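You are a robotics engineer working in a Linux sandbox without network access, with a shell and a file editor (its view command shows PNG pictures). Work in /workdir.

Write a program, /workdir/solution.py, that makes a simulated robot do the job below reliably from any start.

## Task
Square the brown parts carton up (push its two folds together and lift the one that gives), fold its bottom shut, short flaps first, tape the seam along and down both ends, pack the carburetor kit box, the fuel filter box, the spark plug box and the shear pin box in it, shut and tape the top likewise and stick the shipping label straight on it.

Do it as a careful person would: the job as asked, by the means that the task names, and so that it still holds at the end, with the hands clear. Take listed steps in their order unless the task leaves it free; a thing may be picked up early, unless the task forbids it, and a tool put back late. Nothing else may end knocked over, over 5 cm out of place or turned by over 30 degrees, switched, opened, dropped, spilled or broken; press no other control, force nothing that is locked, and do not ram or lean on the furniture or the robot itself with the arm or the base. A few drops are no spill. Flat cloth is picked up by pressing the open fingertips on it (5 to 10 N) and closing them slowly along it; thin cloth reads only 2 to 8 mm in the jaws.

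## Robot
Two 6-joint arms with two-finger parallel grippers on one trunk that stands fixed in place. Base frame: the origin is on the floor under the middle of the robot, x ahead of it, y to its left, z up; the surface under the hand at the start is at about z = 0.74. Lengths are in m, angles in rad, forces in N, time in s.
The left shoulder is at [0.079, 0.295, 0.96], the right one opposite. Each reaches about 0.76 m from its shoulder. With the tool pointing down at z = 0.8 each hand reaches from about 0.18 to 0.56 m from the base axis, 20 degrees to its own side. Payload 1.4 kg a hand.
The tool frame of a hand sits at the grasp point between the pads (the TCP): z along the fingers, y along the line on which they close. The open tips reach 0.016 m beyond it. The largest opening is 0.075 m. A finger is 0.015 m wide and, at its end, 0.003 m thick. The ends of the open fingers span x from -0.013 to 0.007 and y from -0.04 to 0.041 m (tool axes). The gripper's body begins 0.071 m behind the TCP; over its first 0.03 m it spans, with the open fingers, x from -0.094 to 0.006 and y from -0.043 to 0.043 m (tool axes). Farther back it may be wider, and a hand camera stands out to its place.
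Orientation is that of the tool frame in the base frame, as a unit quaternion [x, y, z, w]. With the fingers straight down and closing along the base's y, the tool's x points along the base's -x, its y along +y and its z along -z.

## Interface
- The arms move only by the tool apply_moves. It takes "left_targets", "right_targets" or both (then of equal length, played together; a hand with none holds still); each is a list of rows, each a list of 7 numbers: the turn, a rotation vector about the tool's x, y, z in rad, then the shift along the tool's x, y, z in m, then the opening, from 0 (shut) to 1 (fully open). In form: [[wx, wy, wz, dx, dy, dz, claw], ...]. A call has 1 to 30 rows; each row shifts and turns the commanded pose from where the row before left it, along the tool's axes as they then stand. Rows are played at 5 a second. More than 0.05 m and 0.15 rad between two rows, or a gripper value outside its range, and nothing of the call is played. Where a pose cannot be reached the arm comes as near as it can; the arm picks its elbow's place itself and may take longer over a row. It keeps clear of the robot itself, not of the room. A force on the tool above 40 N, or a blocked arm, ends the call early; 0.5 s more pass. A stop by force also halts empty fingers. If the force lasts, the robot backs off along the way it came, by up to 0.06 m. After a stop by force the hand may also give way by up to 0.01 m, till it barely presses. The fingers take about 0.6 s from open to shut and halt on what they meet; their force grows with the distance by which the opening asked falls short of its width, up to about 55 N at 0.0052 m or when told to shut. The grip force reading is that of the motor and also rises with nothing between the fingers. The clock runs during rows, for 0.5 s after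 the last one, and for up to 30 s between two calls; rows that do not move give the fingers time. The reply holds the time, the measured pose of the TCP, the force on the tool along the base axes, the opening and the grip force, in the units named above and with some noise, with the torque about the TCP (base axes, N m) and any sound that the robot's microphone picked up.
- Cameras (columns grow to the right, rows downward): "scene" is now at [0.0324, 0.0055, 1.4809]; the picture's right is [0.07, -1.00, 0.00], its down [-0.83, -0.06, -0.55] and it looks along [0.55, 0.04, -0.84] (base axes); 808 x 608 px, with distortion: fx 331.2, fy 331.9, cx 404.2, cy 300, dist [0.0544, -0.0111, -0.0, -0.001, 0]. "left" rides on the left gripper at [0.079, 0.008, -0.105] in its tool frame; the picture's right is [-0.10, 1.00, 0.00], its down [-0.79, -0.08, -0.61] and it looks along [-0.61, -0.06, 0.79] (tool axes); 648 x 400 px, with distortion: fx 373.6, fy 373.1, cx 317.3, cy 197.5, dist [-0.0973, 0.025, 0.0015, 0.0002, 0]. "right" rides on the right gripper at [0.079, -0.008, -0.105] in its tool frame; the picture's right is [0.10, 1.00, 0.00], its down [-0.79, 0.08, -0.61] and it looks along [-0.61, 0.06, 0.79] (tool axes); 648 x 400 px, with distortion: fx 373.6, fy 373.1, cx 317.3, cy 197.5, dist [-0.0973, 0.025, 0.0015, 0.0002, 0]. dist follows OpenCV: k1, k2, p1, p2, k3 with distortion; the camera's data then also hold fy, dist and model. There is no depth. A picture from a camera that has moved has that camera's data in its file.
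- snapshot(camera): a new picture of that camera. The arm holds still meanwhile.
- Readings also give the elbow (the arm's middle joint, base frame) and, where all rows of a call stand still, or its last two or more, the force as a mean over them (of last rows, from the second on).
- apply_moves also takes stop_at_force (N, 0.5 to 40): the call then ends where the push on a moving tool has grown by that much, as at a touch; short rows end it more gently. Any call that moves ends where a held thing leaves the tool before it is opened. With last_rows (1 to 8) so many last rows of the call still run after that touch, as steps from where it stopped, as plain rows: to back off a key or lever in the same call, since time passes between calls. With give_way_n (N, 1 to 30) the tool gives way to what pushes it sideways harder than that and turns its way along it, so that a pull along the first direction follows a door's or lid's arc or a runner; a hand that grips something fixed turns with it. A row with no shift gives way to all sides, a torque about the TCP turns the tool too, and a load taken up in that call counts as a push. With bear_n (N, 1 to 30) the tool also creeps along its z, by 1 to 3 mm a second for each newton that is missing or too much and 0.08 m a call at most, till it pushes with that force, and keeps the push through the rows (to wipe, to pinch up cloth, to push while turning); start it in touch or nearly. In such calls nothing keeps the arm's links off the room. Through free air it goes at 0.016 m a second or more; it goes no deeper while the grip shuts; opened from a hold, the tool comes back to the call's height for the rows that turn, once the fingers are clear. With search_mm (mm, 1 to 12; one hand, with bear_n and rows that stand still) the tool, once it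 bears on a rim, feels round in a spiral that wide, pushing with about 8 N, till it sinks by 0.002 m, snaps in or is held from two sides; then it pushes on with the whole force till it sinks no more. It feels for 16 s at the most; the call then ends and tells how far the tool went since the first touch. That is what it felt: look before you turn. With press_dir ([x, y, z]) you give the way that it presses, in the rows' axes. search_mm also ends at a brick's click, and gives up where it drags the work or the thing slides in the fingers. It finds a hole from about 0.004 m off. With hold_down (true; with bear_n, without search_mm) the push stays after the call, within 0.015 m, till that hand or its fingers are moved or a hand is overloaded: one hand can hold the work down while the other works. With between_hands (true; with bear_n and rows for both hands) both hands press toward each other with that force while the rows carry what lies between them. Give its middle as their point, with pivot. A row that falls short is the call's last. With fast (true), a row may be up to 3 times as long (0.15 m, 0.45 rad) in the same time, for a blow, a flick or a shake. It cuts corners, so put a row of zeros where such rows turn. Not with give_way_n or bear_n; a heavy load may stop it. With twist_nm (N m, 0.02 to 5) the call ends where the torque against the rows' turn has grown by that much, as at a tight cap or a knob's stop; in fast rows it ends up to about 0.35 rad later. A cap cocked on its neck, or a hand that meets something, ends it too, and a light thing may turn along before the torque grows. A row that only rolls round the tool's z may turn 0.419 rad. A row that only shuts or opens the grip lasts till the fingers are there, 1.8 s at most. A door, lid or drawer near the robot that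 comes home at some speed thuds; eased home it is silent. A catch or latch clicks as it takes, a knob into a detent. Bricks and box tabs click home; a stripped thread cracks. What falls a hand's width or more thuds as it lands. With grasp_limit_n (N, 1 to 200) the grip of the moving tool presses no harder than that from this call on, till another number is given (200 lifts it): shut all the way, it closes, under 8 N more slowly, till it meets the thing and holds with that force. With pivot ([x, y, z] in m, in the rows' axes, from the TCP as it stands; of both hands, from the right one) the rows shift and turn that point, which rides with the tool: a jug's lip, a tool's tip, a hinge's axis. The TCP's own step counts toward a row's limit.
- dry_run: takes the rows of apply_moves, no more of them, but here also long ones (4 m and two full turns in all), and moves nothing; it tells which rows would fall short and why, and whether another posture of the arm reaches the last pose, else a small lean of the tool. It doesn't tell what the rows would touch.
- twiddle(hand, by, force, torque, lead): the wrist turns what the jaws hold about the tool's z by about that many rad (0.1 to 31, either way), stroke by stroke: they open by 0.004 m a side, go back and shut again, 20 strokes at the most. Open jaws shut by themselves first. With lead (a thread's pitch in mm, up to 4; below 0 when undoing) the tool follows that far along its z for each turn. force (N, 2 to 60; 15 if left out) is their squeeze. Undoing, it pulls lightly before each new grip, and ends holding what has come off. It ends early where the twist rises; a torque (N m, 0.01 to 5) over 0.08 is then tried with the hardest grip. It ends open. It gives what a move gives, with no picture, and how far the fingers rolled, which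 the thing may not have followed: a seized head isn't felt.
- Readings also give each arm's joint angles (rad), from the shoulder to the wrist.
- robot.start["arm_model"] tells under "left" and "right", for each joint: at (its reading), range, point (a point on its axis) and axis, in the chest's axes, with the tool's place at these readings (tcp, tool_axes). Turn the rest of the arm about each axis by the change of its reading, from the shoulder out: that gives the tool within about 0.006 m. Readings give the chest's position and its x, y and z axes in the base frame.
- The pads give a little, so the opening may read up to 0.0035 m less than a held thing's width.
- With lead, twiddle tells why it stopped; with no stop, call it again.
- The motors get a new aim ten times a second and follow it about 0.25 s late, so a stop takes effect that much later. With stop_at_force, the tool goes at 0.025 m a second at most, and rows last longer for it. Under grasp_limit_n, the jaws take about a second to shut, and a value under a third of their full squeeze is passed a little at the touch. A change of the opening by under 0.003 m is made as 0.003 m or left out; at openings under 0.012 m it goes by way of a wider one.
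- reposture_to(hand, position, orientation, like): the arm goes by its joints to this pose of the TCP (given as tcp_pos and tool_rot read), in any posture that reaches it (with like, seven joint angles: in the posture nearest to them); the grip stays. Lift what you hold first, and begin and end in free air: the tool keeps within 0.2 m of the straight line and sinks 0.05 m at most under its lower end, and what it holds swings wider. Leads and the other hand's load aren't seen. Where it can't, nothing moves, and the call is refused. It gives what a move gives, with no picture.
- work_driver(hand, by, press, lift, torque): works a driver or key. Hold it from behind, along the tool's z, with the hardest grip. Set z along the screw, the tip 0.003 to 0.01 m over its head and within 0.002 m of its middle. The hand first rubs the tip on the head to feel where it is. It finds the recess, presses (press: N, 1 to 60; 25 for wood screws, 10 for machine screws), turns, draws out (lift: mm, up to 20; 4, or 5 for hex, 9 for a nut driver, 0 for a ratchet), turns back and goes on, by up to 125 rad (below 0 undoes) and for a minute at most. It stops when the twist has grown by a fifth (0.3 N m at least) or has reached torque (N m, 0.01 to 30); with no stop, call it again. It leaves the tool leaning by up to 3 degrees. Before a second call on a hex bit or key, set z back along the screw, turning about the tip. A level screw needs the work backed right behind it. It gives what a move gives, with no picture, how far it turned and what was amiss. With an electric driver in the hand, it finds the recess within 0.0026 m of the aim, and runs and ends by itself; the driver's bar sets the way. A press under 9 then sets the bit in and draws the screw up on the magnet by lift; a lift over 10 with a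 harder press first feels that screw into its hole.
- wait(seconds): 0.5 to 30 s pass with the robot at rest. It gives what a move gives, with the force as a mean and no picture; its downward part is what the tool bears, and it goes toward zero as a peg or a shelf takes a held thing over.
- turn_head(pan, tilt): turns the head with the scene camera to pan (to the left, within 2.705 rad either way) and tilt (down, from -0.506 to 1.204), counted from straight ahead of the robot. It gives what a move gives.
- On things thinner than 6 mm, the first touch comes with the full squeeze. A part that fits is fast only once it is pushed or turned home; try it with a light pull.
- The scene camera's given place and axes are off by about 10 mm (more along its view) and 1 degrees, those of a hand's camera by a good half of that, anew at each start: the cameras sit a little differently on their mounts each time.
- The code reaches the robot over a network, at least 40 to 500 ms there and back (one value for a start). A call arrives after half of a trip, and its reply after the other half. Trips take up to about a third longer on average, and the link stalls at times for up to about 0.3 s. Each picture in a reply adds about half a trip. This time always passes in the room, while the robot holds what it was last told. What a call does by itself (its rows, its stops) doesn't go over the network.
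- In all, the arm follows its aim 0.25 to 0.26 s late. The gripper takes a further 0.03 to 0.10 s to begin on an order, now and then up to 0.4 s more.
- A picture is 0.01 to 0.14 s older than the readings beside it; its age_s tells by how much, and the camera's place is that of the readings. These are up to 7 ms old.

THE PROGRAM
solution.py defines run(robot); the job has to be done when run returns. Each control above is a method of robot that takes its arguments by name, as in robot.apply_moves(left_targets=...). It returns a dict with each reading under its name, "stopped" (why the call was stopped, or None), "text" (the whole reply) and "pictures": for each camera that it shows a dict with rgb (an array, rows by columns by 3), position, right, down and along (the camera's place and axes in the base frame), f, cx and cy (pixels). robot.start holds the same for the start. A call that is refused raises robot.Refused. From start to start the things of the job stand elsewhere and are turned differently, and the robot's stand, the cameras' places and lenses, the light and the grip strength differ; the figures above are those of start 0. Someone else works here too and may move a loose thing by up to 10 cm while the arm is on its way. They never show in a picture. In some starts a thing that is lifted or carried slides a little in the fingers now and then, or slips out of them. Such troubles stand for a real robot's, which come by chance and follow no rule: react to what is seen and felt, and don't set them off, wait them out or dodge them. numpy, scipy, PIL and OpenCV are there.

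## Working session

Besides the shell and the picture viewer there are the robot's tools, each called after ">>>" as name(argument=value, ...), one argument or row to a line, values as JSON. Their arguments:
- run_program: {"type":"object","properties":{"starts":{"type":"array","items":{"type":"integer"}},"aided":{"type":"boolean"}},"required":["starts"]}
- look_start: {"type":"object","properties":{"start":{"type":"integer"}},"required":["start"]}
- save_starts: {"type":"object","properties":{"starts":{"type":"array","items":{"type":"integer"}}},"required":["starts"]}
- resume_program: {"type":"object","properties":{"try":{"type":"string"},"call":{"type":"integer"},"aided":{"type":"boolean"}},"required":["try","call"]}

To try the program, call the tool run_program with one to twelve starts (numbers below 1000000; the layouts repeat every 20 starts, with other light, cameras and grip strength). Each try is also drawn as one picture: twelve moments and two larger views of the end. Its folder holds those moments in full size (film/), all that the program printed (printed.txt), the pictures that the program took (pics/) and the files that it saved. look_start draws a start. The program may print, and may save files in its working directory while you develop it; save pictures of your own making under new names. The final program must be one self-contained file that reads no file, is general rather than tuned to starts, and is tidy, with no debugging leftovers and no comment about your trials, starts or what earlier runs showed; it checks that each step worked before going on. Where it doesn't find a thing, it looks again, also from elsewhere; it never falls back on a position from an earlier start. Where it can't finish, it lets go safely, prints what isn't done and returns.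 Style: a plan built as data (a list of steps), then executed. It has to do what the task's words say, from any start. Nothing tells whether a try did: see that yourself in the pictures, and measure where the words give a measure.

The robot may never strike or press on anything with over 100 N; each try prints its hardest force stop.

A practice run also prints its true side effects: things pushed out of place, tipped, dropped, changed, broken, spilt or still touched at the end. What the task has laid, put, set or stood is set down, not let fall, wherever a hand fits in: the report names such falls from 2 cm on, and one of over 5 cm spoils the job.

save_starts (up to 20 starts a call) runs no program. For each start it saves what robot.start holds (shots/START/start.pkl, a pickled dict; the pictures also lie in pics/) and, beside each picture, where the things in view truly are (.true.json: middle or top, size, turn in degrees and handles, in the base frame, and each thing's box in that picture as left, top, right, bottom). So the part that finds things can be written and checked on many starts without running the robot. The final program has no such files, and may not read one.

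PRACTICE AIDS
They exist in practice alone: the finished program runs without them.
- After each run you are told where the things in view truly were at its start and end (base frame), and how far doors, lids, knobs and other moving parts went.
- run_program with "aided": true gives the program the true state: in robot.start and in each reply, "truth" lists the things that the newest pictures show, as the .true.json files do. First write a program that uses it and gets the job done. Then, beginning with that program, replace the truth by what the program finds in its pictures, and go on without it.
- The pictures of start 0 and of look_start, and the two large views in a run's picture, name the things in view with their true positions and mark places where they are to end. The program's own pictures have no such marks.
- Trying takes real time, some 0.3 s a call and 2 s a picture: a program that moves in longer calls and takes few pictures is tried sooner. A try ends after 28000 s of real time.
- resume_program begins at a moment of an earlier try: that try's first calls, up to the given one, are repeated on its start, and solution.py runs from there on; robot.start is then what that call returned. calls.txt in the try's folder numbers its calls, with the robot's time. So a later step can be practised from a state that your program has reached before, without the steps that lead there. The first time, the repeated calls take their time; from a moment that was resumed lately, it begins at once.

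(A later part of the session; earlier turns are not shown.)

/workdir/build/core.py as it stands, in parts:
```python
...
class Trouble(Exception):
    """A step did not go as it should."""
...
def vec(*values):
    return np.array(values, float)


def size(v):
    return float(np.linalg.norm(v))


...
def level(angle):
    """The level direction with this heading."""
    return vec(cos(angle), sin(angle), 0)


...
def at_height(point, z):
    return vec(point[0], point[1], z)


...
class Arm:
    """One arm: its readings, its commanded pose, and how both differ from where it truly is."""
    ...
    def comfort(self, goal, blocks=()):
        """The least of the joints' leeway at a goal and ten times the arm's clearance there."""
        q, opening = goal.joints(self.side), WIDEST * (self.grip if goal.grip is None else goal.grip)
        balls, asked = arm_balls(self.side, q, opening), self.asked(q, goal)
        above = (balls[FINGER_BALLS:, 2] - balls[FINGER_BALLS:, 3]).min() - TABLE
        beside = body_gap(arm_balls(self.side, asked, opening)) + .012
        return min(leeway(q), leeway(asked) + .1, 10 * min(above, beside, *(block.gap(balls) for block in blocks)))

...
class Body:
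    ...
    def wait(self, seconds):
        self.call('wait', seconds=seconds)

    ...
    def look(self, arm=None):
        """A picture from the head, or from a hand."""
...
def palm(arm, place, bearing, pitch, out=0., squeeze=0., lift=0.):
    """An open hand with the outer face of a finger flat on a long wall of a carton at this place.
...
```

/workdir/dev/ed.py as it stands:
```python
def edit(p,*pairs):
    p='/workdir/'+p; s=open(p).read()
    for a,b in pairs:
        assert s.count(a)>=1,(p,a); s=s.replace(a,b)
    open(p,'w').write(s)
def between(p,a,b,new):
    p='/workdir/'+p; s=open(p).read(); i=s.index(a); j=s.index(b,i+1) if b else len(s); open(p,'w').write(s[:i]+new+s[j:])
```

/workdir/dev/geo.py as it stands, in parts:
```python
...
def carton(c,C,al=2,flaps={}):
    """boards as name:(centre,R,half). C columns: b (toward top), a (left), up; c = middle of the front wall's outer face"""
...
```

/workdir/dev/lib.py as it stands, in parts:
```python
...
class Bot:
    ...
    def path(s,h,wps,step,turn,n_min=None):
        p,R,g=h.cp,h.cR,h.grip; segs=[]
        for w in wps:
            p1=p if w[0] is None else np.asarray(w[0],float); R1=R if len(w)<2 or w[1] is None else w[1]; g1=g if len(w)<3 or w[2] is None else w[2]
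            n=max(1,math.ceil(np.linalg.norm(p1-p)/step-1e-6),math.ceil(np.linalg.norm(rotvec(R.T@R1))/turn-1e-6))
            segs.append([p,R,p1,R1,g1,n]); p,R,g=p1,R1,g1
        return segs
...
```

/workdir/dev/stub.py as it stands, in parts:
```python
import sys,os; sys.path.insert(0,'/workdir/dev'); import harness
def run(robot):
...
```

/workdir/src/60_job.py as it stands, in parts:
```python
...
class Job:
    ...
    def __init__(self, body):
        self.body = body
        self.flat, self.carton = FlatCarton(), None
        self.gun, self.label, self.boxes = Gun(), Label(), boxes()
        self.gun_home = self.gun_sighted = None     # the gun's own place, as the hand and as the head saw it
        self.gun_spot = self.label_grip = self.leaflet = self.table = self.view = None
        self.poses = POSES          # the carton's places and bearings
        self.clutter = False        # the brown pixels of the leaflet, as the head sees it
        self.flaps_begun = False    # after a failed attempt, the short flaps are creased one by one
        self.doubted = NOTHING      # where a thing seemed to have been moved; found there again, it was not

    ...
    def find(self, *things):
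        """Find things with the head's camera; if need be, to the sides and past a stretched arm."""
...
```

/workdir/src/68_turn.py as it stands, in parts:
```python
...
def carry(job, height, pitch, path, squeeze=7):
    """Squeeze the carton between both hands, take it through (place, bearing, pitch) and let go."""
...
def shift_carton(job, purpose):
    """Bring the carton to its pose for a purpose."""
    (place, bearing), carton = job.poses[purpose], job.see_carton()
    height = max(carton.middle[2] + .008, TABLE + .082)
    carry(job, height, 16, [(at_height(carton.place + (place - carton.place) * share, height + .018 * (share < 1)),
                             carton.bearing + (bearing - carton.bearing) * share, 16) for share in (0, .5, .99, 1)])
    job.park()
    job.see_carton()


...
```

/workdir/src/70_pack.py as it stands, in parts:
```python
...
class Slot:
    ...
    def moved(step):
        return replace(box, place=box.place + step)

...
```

View /workdir/pics/a.png

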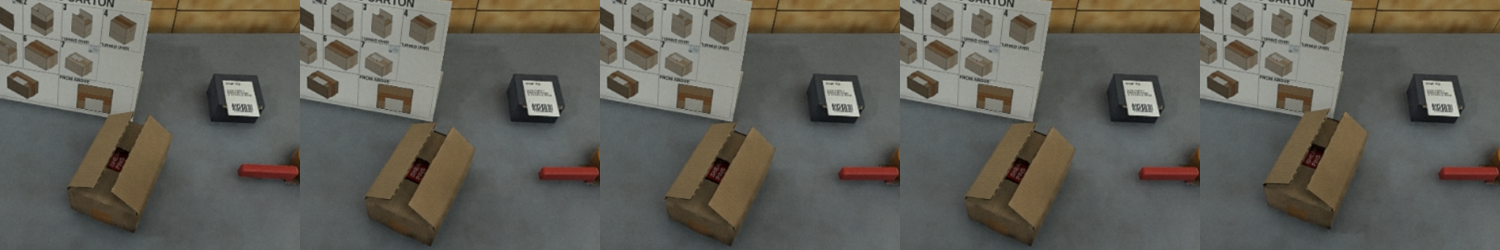

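```bash
cd /workdir; cat > /tmp/t.py <<'EOF'
from core import *
L,R=Arm('left',1),Arm('right',-1)
for x,y,b in ((.41,-.04,-26),(.385,-.04,-28),(.36,-.04,-28),(.34,-.05,-35),(.36,0,0),(.42,0,0),(.44,.04,10),(.44,.1,10),(.47,-.04,-26),(.38,-.08,-45)):
  for h in (.822,.877):
    print((x,y,b,h),*[f"{p}:"+'/'.join(f"{min(a.comfort(palm(a,vec(x,y,h),b,p,o,s)) for o,s in ((.04,0),(0,7))):.2f}" for a in (L,R)) for p in (16,8,0,-8,-16)])
EOF
dev/py /tmp/t.py; grep -h "see_box\|    box\|    saw" runs/115_start88/log.txt | head -8; grep -n "DEV" src/70_pack.py src/66_tape.py | head -20
```

```text
(0.41, -0.04, -26, 0.822) 16:0.95/0.47 8:0.73/0.59 0:0.48/0.75 -8:0.21/0.87 -16:-0.18/0.83
(0.41, -0.04, -26, 0.877) 16:0.80/0.69 8:0.57/0.77 0:0.32/0.85 -8:0.02/0.91 -16:-0.28/0.79
(0.385, -0.04, -28, 0.822) 16:0.95/0.20 8:0.78/0.36 0:0.55/0.53 -8:0.30/0.71 -16:0.01/0.81
(0.385, -0.04, -28, 0.877) 16:0.84/0.58 8:0.62/0.65 0:0.39/0.73 -8:0.14/0.80 -16:-0.22/0.86
(0.36, -0.04, -28, 0.822) 16:0.95/0.02 8:0.86/0.21 0:0.64/0.39 -8:0.42/0.57 -16:0.18/0.70
(0.36, -0.04, -28, 0.877) 16:0.90/0.50 8:0.69/0.56 0:0.48/0.63 -8:0.26/0.70 -16:0.02/0.77
(0.34, -0.05, -35, 0.822) 16:0.95/0.00 8:0.80/0.18 0:0.58/0.34 -8:0.35/0.44 -16:0.10/0.50
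(0.34, -0.05, -35, 0.877) 16:0.85/0.39 8:0.64/0.43 0:0.42/0.48 -8:0.19/0.53 -16:-0.07/0.58
(0.36, 0, 0, 0.822) 16:0.58/0.58 8:0.71/0.71 0:0.87/0.87 -8:0.88/0.88 -16:0.71/0.71
(0.36, 0, 0, 0.877) 16:0.84/0.84 8:0.96/0.96 0:0.86/0.86 -8:0.70/0.70 -16:0.53/0.53
(0.42, 0, 0, 0.822) 16:0.95/0.95 8:0.97/0.97 0:0.92/0.92 -8:0.72/0.72 -16:0.52/0.52
(0.42, 0, 0, 0.877) 16:1.10/1.10 8:0.93/0.93 0:0.74/0.74 -8:0.55/0.55 -16:0.36/0.36
(0.44, 0.04, 10, 0.822) 16:0.92/0.95 8:0.97/0.91 0:0.98/0.69 -8:0.81/0.45 -16:0.63/0.19
(0.44, 0.04, 10, 0.877) 16:0.99/0.96 8:0.99/0.74 0:0.81/0.52 -8:0.64/0.29 -16:0.46/0.02
(0.44, 0.1, 10, 0.822) 16:0.89/0.95 8:0.97/0.87 0:0.96/0.63 -8:0.77/0.37 -16:0.58/-0.07
(0.44, 0.1, 10, 0.877) 16:0.97/0.93 8:0.95/0.70 0:0.77/0.47 -8:0.59/0.20 -16:0.41/-0.17
(0.47, -0.04, -26, 0.822) 16:0.74/0.85 8:0.42/0.95 0:-0.16/0.98 -8:-0.37/0.91 -16:-0.58/0.83
(0.47, -0.04, -26, 0.877) 16:0.57/0.93 8:0.22/1.02 0:-0.23/0.94 -8:-0.44/0.80 -16:-0.64/0.66
(0.38, -0.08, -45, 0.822) 16:0.68/0.03 8:0.39/0.21 0:-0.14/0.38 -8:-0.34/0.45 -16:-0.54/0.51
(0.38, -0.08, -45, 0.877) 16:0.51/0.43 8:0.18/0.47 0:-0.21/0.50 -8:-0.41/0.54 -16:-0.60/0.59
    box [-5,3,0] -1.5 (97 99) ([-20,12] 1)
    box [2,-1,0] -551m (97 49) ([-18,12] 0)
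    box [1,3,0] 501m (95 100) ([-15,12] 1)
    box [-1,1,0] -82m (97 58) ([-16,13] 1)
    box [-2,1,0] -1.0 (99 100) ([-15,8] 1)
    box [-2,0,0] -206m (100 100) ([-17,8] 0)
    box [-2,-2,0] -2.0 (99 100) ([-15,6] 1)
    box [0,0,0] 83m (99 100) ([-15,6] 1)
src/70_pack.py:89:    note('box', shift, float(turn), fit and (round(fit.cover * 100), round(fit.seen * 100)), DEV.box_error(seen))  #DEV
src/70_pack.py:177:    note('drag box', step, merit(step), arm.name, ease)  #DEV
src/70_pack.py:197:    note('move', box.name, spot and (hold.along, hold.tilt, spot.place, spot.bearing))  #DEV
src/70_pack.py:233:    body.look()  #DEV
src/70_pack.py:278:    body.look(left)  #DEV
src/70_pack.py:279:    note('down', left.point() - held(0).place, DEV.box_in_hand(left, box))  #DEV
src/70_pack.py:284:    body.look(left)  #DEV
src/70_pack.py:288:    note('packed', DEV.packed(job))  #DEV
src/66_tape.py:44:    note('gun seen', (seen.place - gun.place) @ spin(Z, gun.bearing), float(seen.bearing - gun.bearing), round(fit.cover * 100), round(fit.spill * 100))  #DEV
src/66_tape.py:75:    note('gun', DEV.gun_error(right, hold), round(100 * (before & after).sum() / (before | after).sum()))  #DEV
src/66_tape.py:176:        note('roller', self.roller(), DEV.true_roller(self), self.trim[1:])  #DEV
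src/66_tape.py:193:        note('straddle', (body.left.point() - press.place) @ spin(Z, carton.bearing))  #DEV
src/66_tape.py:196:            note('shifted', (seen.place - carton.place) @ spin(Z, carton.bearing), float(seen.bearing - carton.bearing))  #DEV
src/66_tape.py:214:        note('sight', float(droop), float(aside), round(fit.cover * 100), round(fit.spill * 100), round(fit.seen * 100), self.roller(), DEV.true_roller(self))  #DEV
src/66_tape.py:262:        note('bias', self.bias)  #DEV
src/66_tape.py:322:    job.body.look()  #DEV
src/66_tape.py:324:    job.body.look()  #DEV
src/66_tape.py:327:    job.body.look()  #DEV
```

```bash
cd /workdir; python3 - <<'EOF'
import re,glob,numpy as np
S=[];G=[]
for f in glob.glob('runs/115_*/log.txt')+glob.glob('runs/112_*/log.txt'):
    k=0
    for l in open(f):
        m=re.match(r'    box \[(-?\d+),(-?\d+),',l)
        if m: S.append(np.hypot(int(m[1]),int(m[2])))
        m=re.match(r'    gun seen \[(-?\d+),(-?\d+),',l)
        if m: G.append((int(m[1]),int(m[2])))
print(len(S),np.percentile(S,(50,75,90,95,98)))
G=np.array(G); print(len(G),np.percentile(G,(2,10,50,90,98),axis=0).T)
EOF
grep -n "def confirm" -A14 src/60_job.py; sed -n 38,50p src/66_tape.py; sed -n 83,96p src/70_pack.py
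```

```text
359 [ 3.16227766  6.40312424 10.44030651 12.16552506 14.91882033]
98 [[-12.12  -7.3    2.     9.    17.6 ]
 [-15.12  -8.     2.    13.    15.06]]
71:    def confirm(self, thing):
72-        """Look past the waiting hands whether a thing that was just found still shows where it did."""
73-        views = self.view, self.body.look()
74-        near = covered(views[1], [thing.block().grown(.06)]) & ~hidden(views[0]) & ~hidden(views[1])
75-        before, now = map(thing.evidence, views)
76-        changed = sum((near & (a > .5) & ~binary_dilation(b > -.5, iterations=3)).sum()
77-                      for a, b in ((before, now), (now, before)))
78-        note('confirm', thing.name, int(changed))  #DEV
79-        if changed > 350 and size(thing.place - self.doubted) > .005:
80-            self.doubted = thing.place
81-            raise Trouble(f'the {thing.name} has been moved')
82-
83-    def see_carton(self, flaps=None, blocks=()):
84-        """Find the standing carton, whose flaps should be at these angles and which the blocks partly hide."""
85-        carton = self.carton

def see_gun(body, gun):
    """Correct the gun's place by the right hand's camera."""
    body.wait(.5)
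    seen = replace(gun)
    fit = seen.refine(body.look(body.right))
    note('gun seen', (seen.place - gun.place) @ spin(Z, gun.bearing), float(seen.bearing - gun.bearing), round(fit.cover * 100), round(fit.spill * 100))  #DEV
    if fit.cover - fit.spill < .65 or size(seen.place - gun.place) > .045 or abs(seen.bearing - gun.bearing) > 15:
        raise Trouble('the tape gun is not where it was')
    gun.place, gun.bearing = seen.place, seen.bearing


def held_red(body):
def see_box(body, box, find, trust):
    """Correct a box's place by the left hand's camera, which is less sure along the box than across it."""
    body.wait(.5)
    seen, lengthwise = replace(box), level(box.bearing)
    fit = find(seen, body.look(body.left))
    shift, turn = seen.place - box.place, nearest(seen.bearing - box.bearing, 0, 180)
    note('box', shift, float(turn), fit and (round(fit.cover * 100), round(fit.seen * 100)), DEV.box_error(seen))  #DEV
    if not fit or size(shift) > .027 or abs(turn) > 15:
        raise Trouble(f'the {box.name} is not where it was')
    box.place = box.place + shift - lengthwise * (shift @ lengthwise) * (1 - trust)
    box.bearing += turn * trust


def check_grip(arm, box):
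```

```bash
cd /workdir; cat > /tmp/e.py <<'EOF'
import sys; sys.path.insert(0,'/workdir/dev')
from ed import *
edit('src/60_job.py',
("""        if changed > 350 and size(thing.place - self.doubted) > .005:
            self.doubted = thing.place
            raise Trouble(f'the {thing.name} has been moved')
""","""        if changed > 350:
            self.doubt(thing)

    def doubt(self, thing):
        \"\"\"A thing seems to have been moved. If it was just found again where it seemed so before, it was not.\"\"\"
        if size(thing.place - self.doubted) > .005:
            self.doubted = thing.place
            raise Trouble(f'the {thing.name} is not where it was')
"""),
("      # where a thing seemed to have been moved; found there again, it was not","      # where a thing last seemed to have been moved from"))
edit('src/66_tape.py',
("""def see_gun(body, gun):
    \"\"\"Correct the gun's place by the right hand's camera.\"\"\"
    body.wait(.5)
""","""def see_gun(job):
    \"\"\"Correct the gun's place by the right hand's camera.\"\"\"
    body, gun = job.body, job.gun
    body.wait(.5)
"""),
("""        raise Trouble('the tape gun is not where it was')
    gun.place, gun.bearing = seen.place, seen.bearing
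""","""        job.doubt(gun)
    else:
        gun.place, gun.bearing = seen.place, seen.bearing
"""),
("see_gun(body, gun)","see_gun(job)"))
edit('src/70_pack.py',
("def see_box(body, box, find, trust):","def see_box(job, box, find, trust):"),
("""    body.wait(.5)
    seen, lengthwise = replace(box), level(box.bearing)
    fit = find(seen, body.look(body.left))
""","""    job.body.wait(.5)
    seen, lengthwise = replace(box), level(box.bearing)
    fit = find(seen, job.body.look(job.body.left))
"""),
("""        raise Trouble(f'the {box.name} is not where it was')
    box.place = box.place + shift - lengthwise * (shift @ lengthwise) * (1 - trust)
    box.bearing += turn * trust
""","""        job.doubt(box)
    else:
        box.place = box.place + shift - lengthwise * (shift @ lengthwise) * (1 - trust)
        box.bearing += turn * trust
"""),
("see_box(body, box,","see_box(job, box,"))
edit('src/68_turn.py',
("""    carry(job, height, 16, [(at_height(carton.place + (place - carton.place) * share, height + .018 * (share < 1)),
                             carton.bearing + (bearing - carton.bearing) * share, 16) for share in (0, .5, .99, 1)])
""","""    path = [(at_height(carton.place + (place - carton.place) * share, height + .018 * (share < 1)),
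             carton.bearing + (bearing - carton.bearing) * share) for share in (0, .5, .99, 1)]

    def ease(pitch):
        return min(.35, *(arm.comfort(palm(arm, at_height(spot, height), turned, pitch, .04))
                          for arm in job.body.arms for spot, turned in path))

    pitch = max((16, 8, 0), key=ease)
    carry(job, height, pitch, [(*pose, pitch) for pose in path])
"""))
EOF
python3 /tmp/e.py; python3 dev/build.py; python3 dev/lint.py; sed -n '/^def carry/,/^def keep_in/p' src/68_turn.py | grep -v DEV | tail -32
```

```text
    hands((*start, pitch, .025), (*start, pitch, .012), (*start, pitch, .005), (*start, pitch, 0, squeeze))
    offset = palms().mean(0) - start[0]
    for pose in path[:-1]:
        if not .135 < size(np.subtract(*palms())) < .185:
            raise Trouble('the carton is not between the hands')
        hands((*pose, 0, squeeze, .5))
    place, bearing, pitch = path[-1]
    carton.place, carton.bearing = at_height(place, TABLE), bearing
    place = place + at_height(place + offset - palms().mean(0), 0).clip(-.015, .015)
    hands((place + Z * .015, bearing, pitch, 0, squeeze, .5), (place - Z * .006, bearing, pitch, 0, squeeze))
    hands((place, bearing, pitch, .012), (place, bearing, pitch, .045))
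    hands((place + Z * .02, bearing, max(pitch, 16), .045), step=.025)


def shift_carton(job, purpose):
    """Bring the carton to its pose for a purpose."""
    (place, bearing), carton = job.poses[purpose], job.see_carton()
    height = max(carton.middle[2] + .008, TABLE + .082)
    path = [(at_height(carton.place + (place - carton.place) * share, height + .018 * (share < 1)),
             carton.bearing + (bearing - carton.bearing) * share) for share in (0, .5, .99, 1)]

    def ease(pitch):
        return min(.35, *(arm.comfort(palm(arm, at_height(spot, height), turned, pitch, .04))
                          for arm in job.body.arms for spot, turned in path))

    pitch = max((16, 8, 0), key=ease)
    carry(job, height, pitch, [(*pose, pitch) for pose in path])
    job.park()
    job.see_carton()


def keep_in_place(job, purpose='working', distance=.025, angles=(-4, 6)):
```

```bash
cd /workdir; cat > dev/stub.py <<'EOF'
import sys; sys.path.insert(0,'/workdir/dev'); import harness
def run(robot):
    harness.run(robot)
EOF
cp dev/stub.py solution.py
```

```text
(no output)
```

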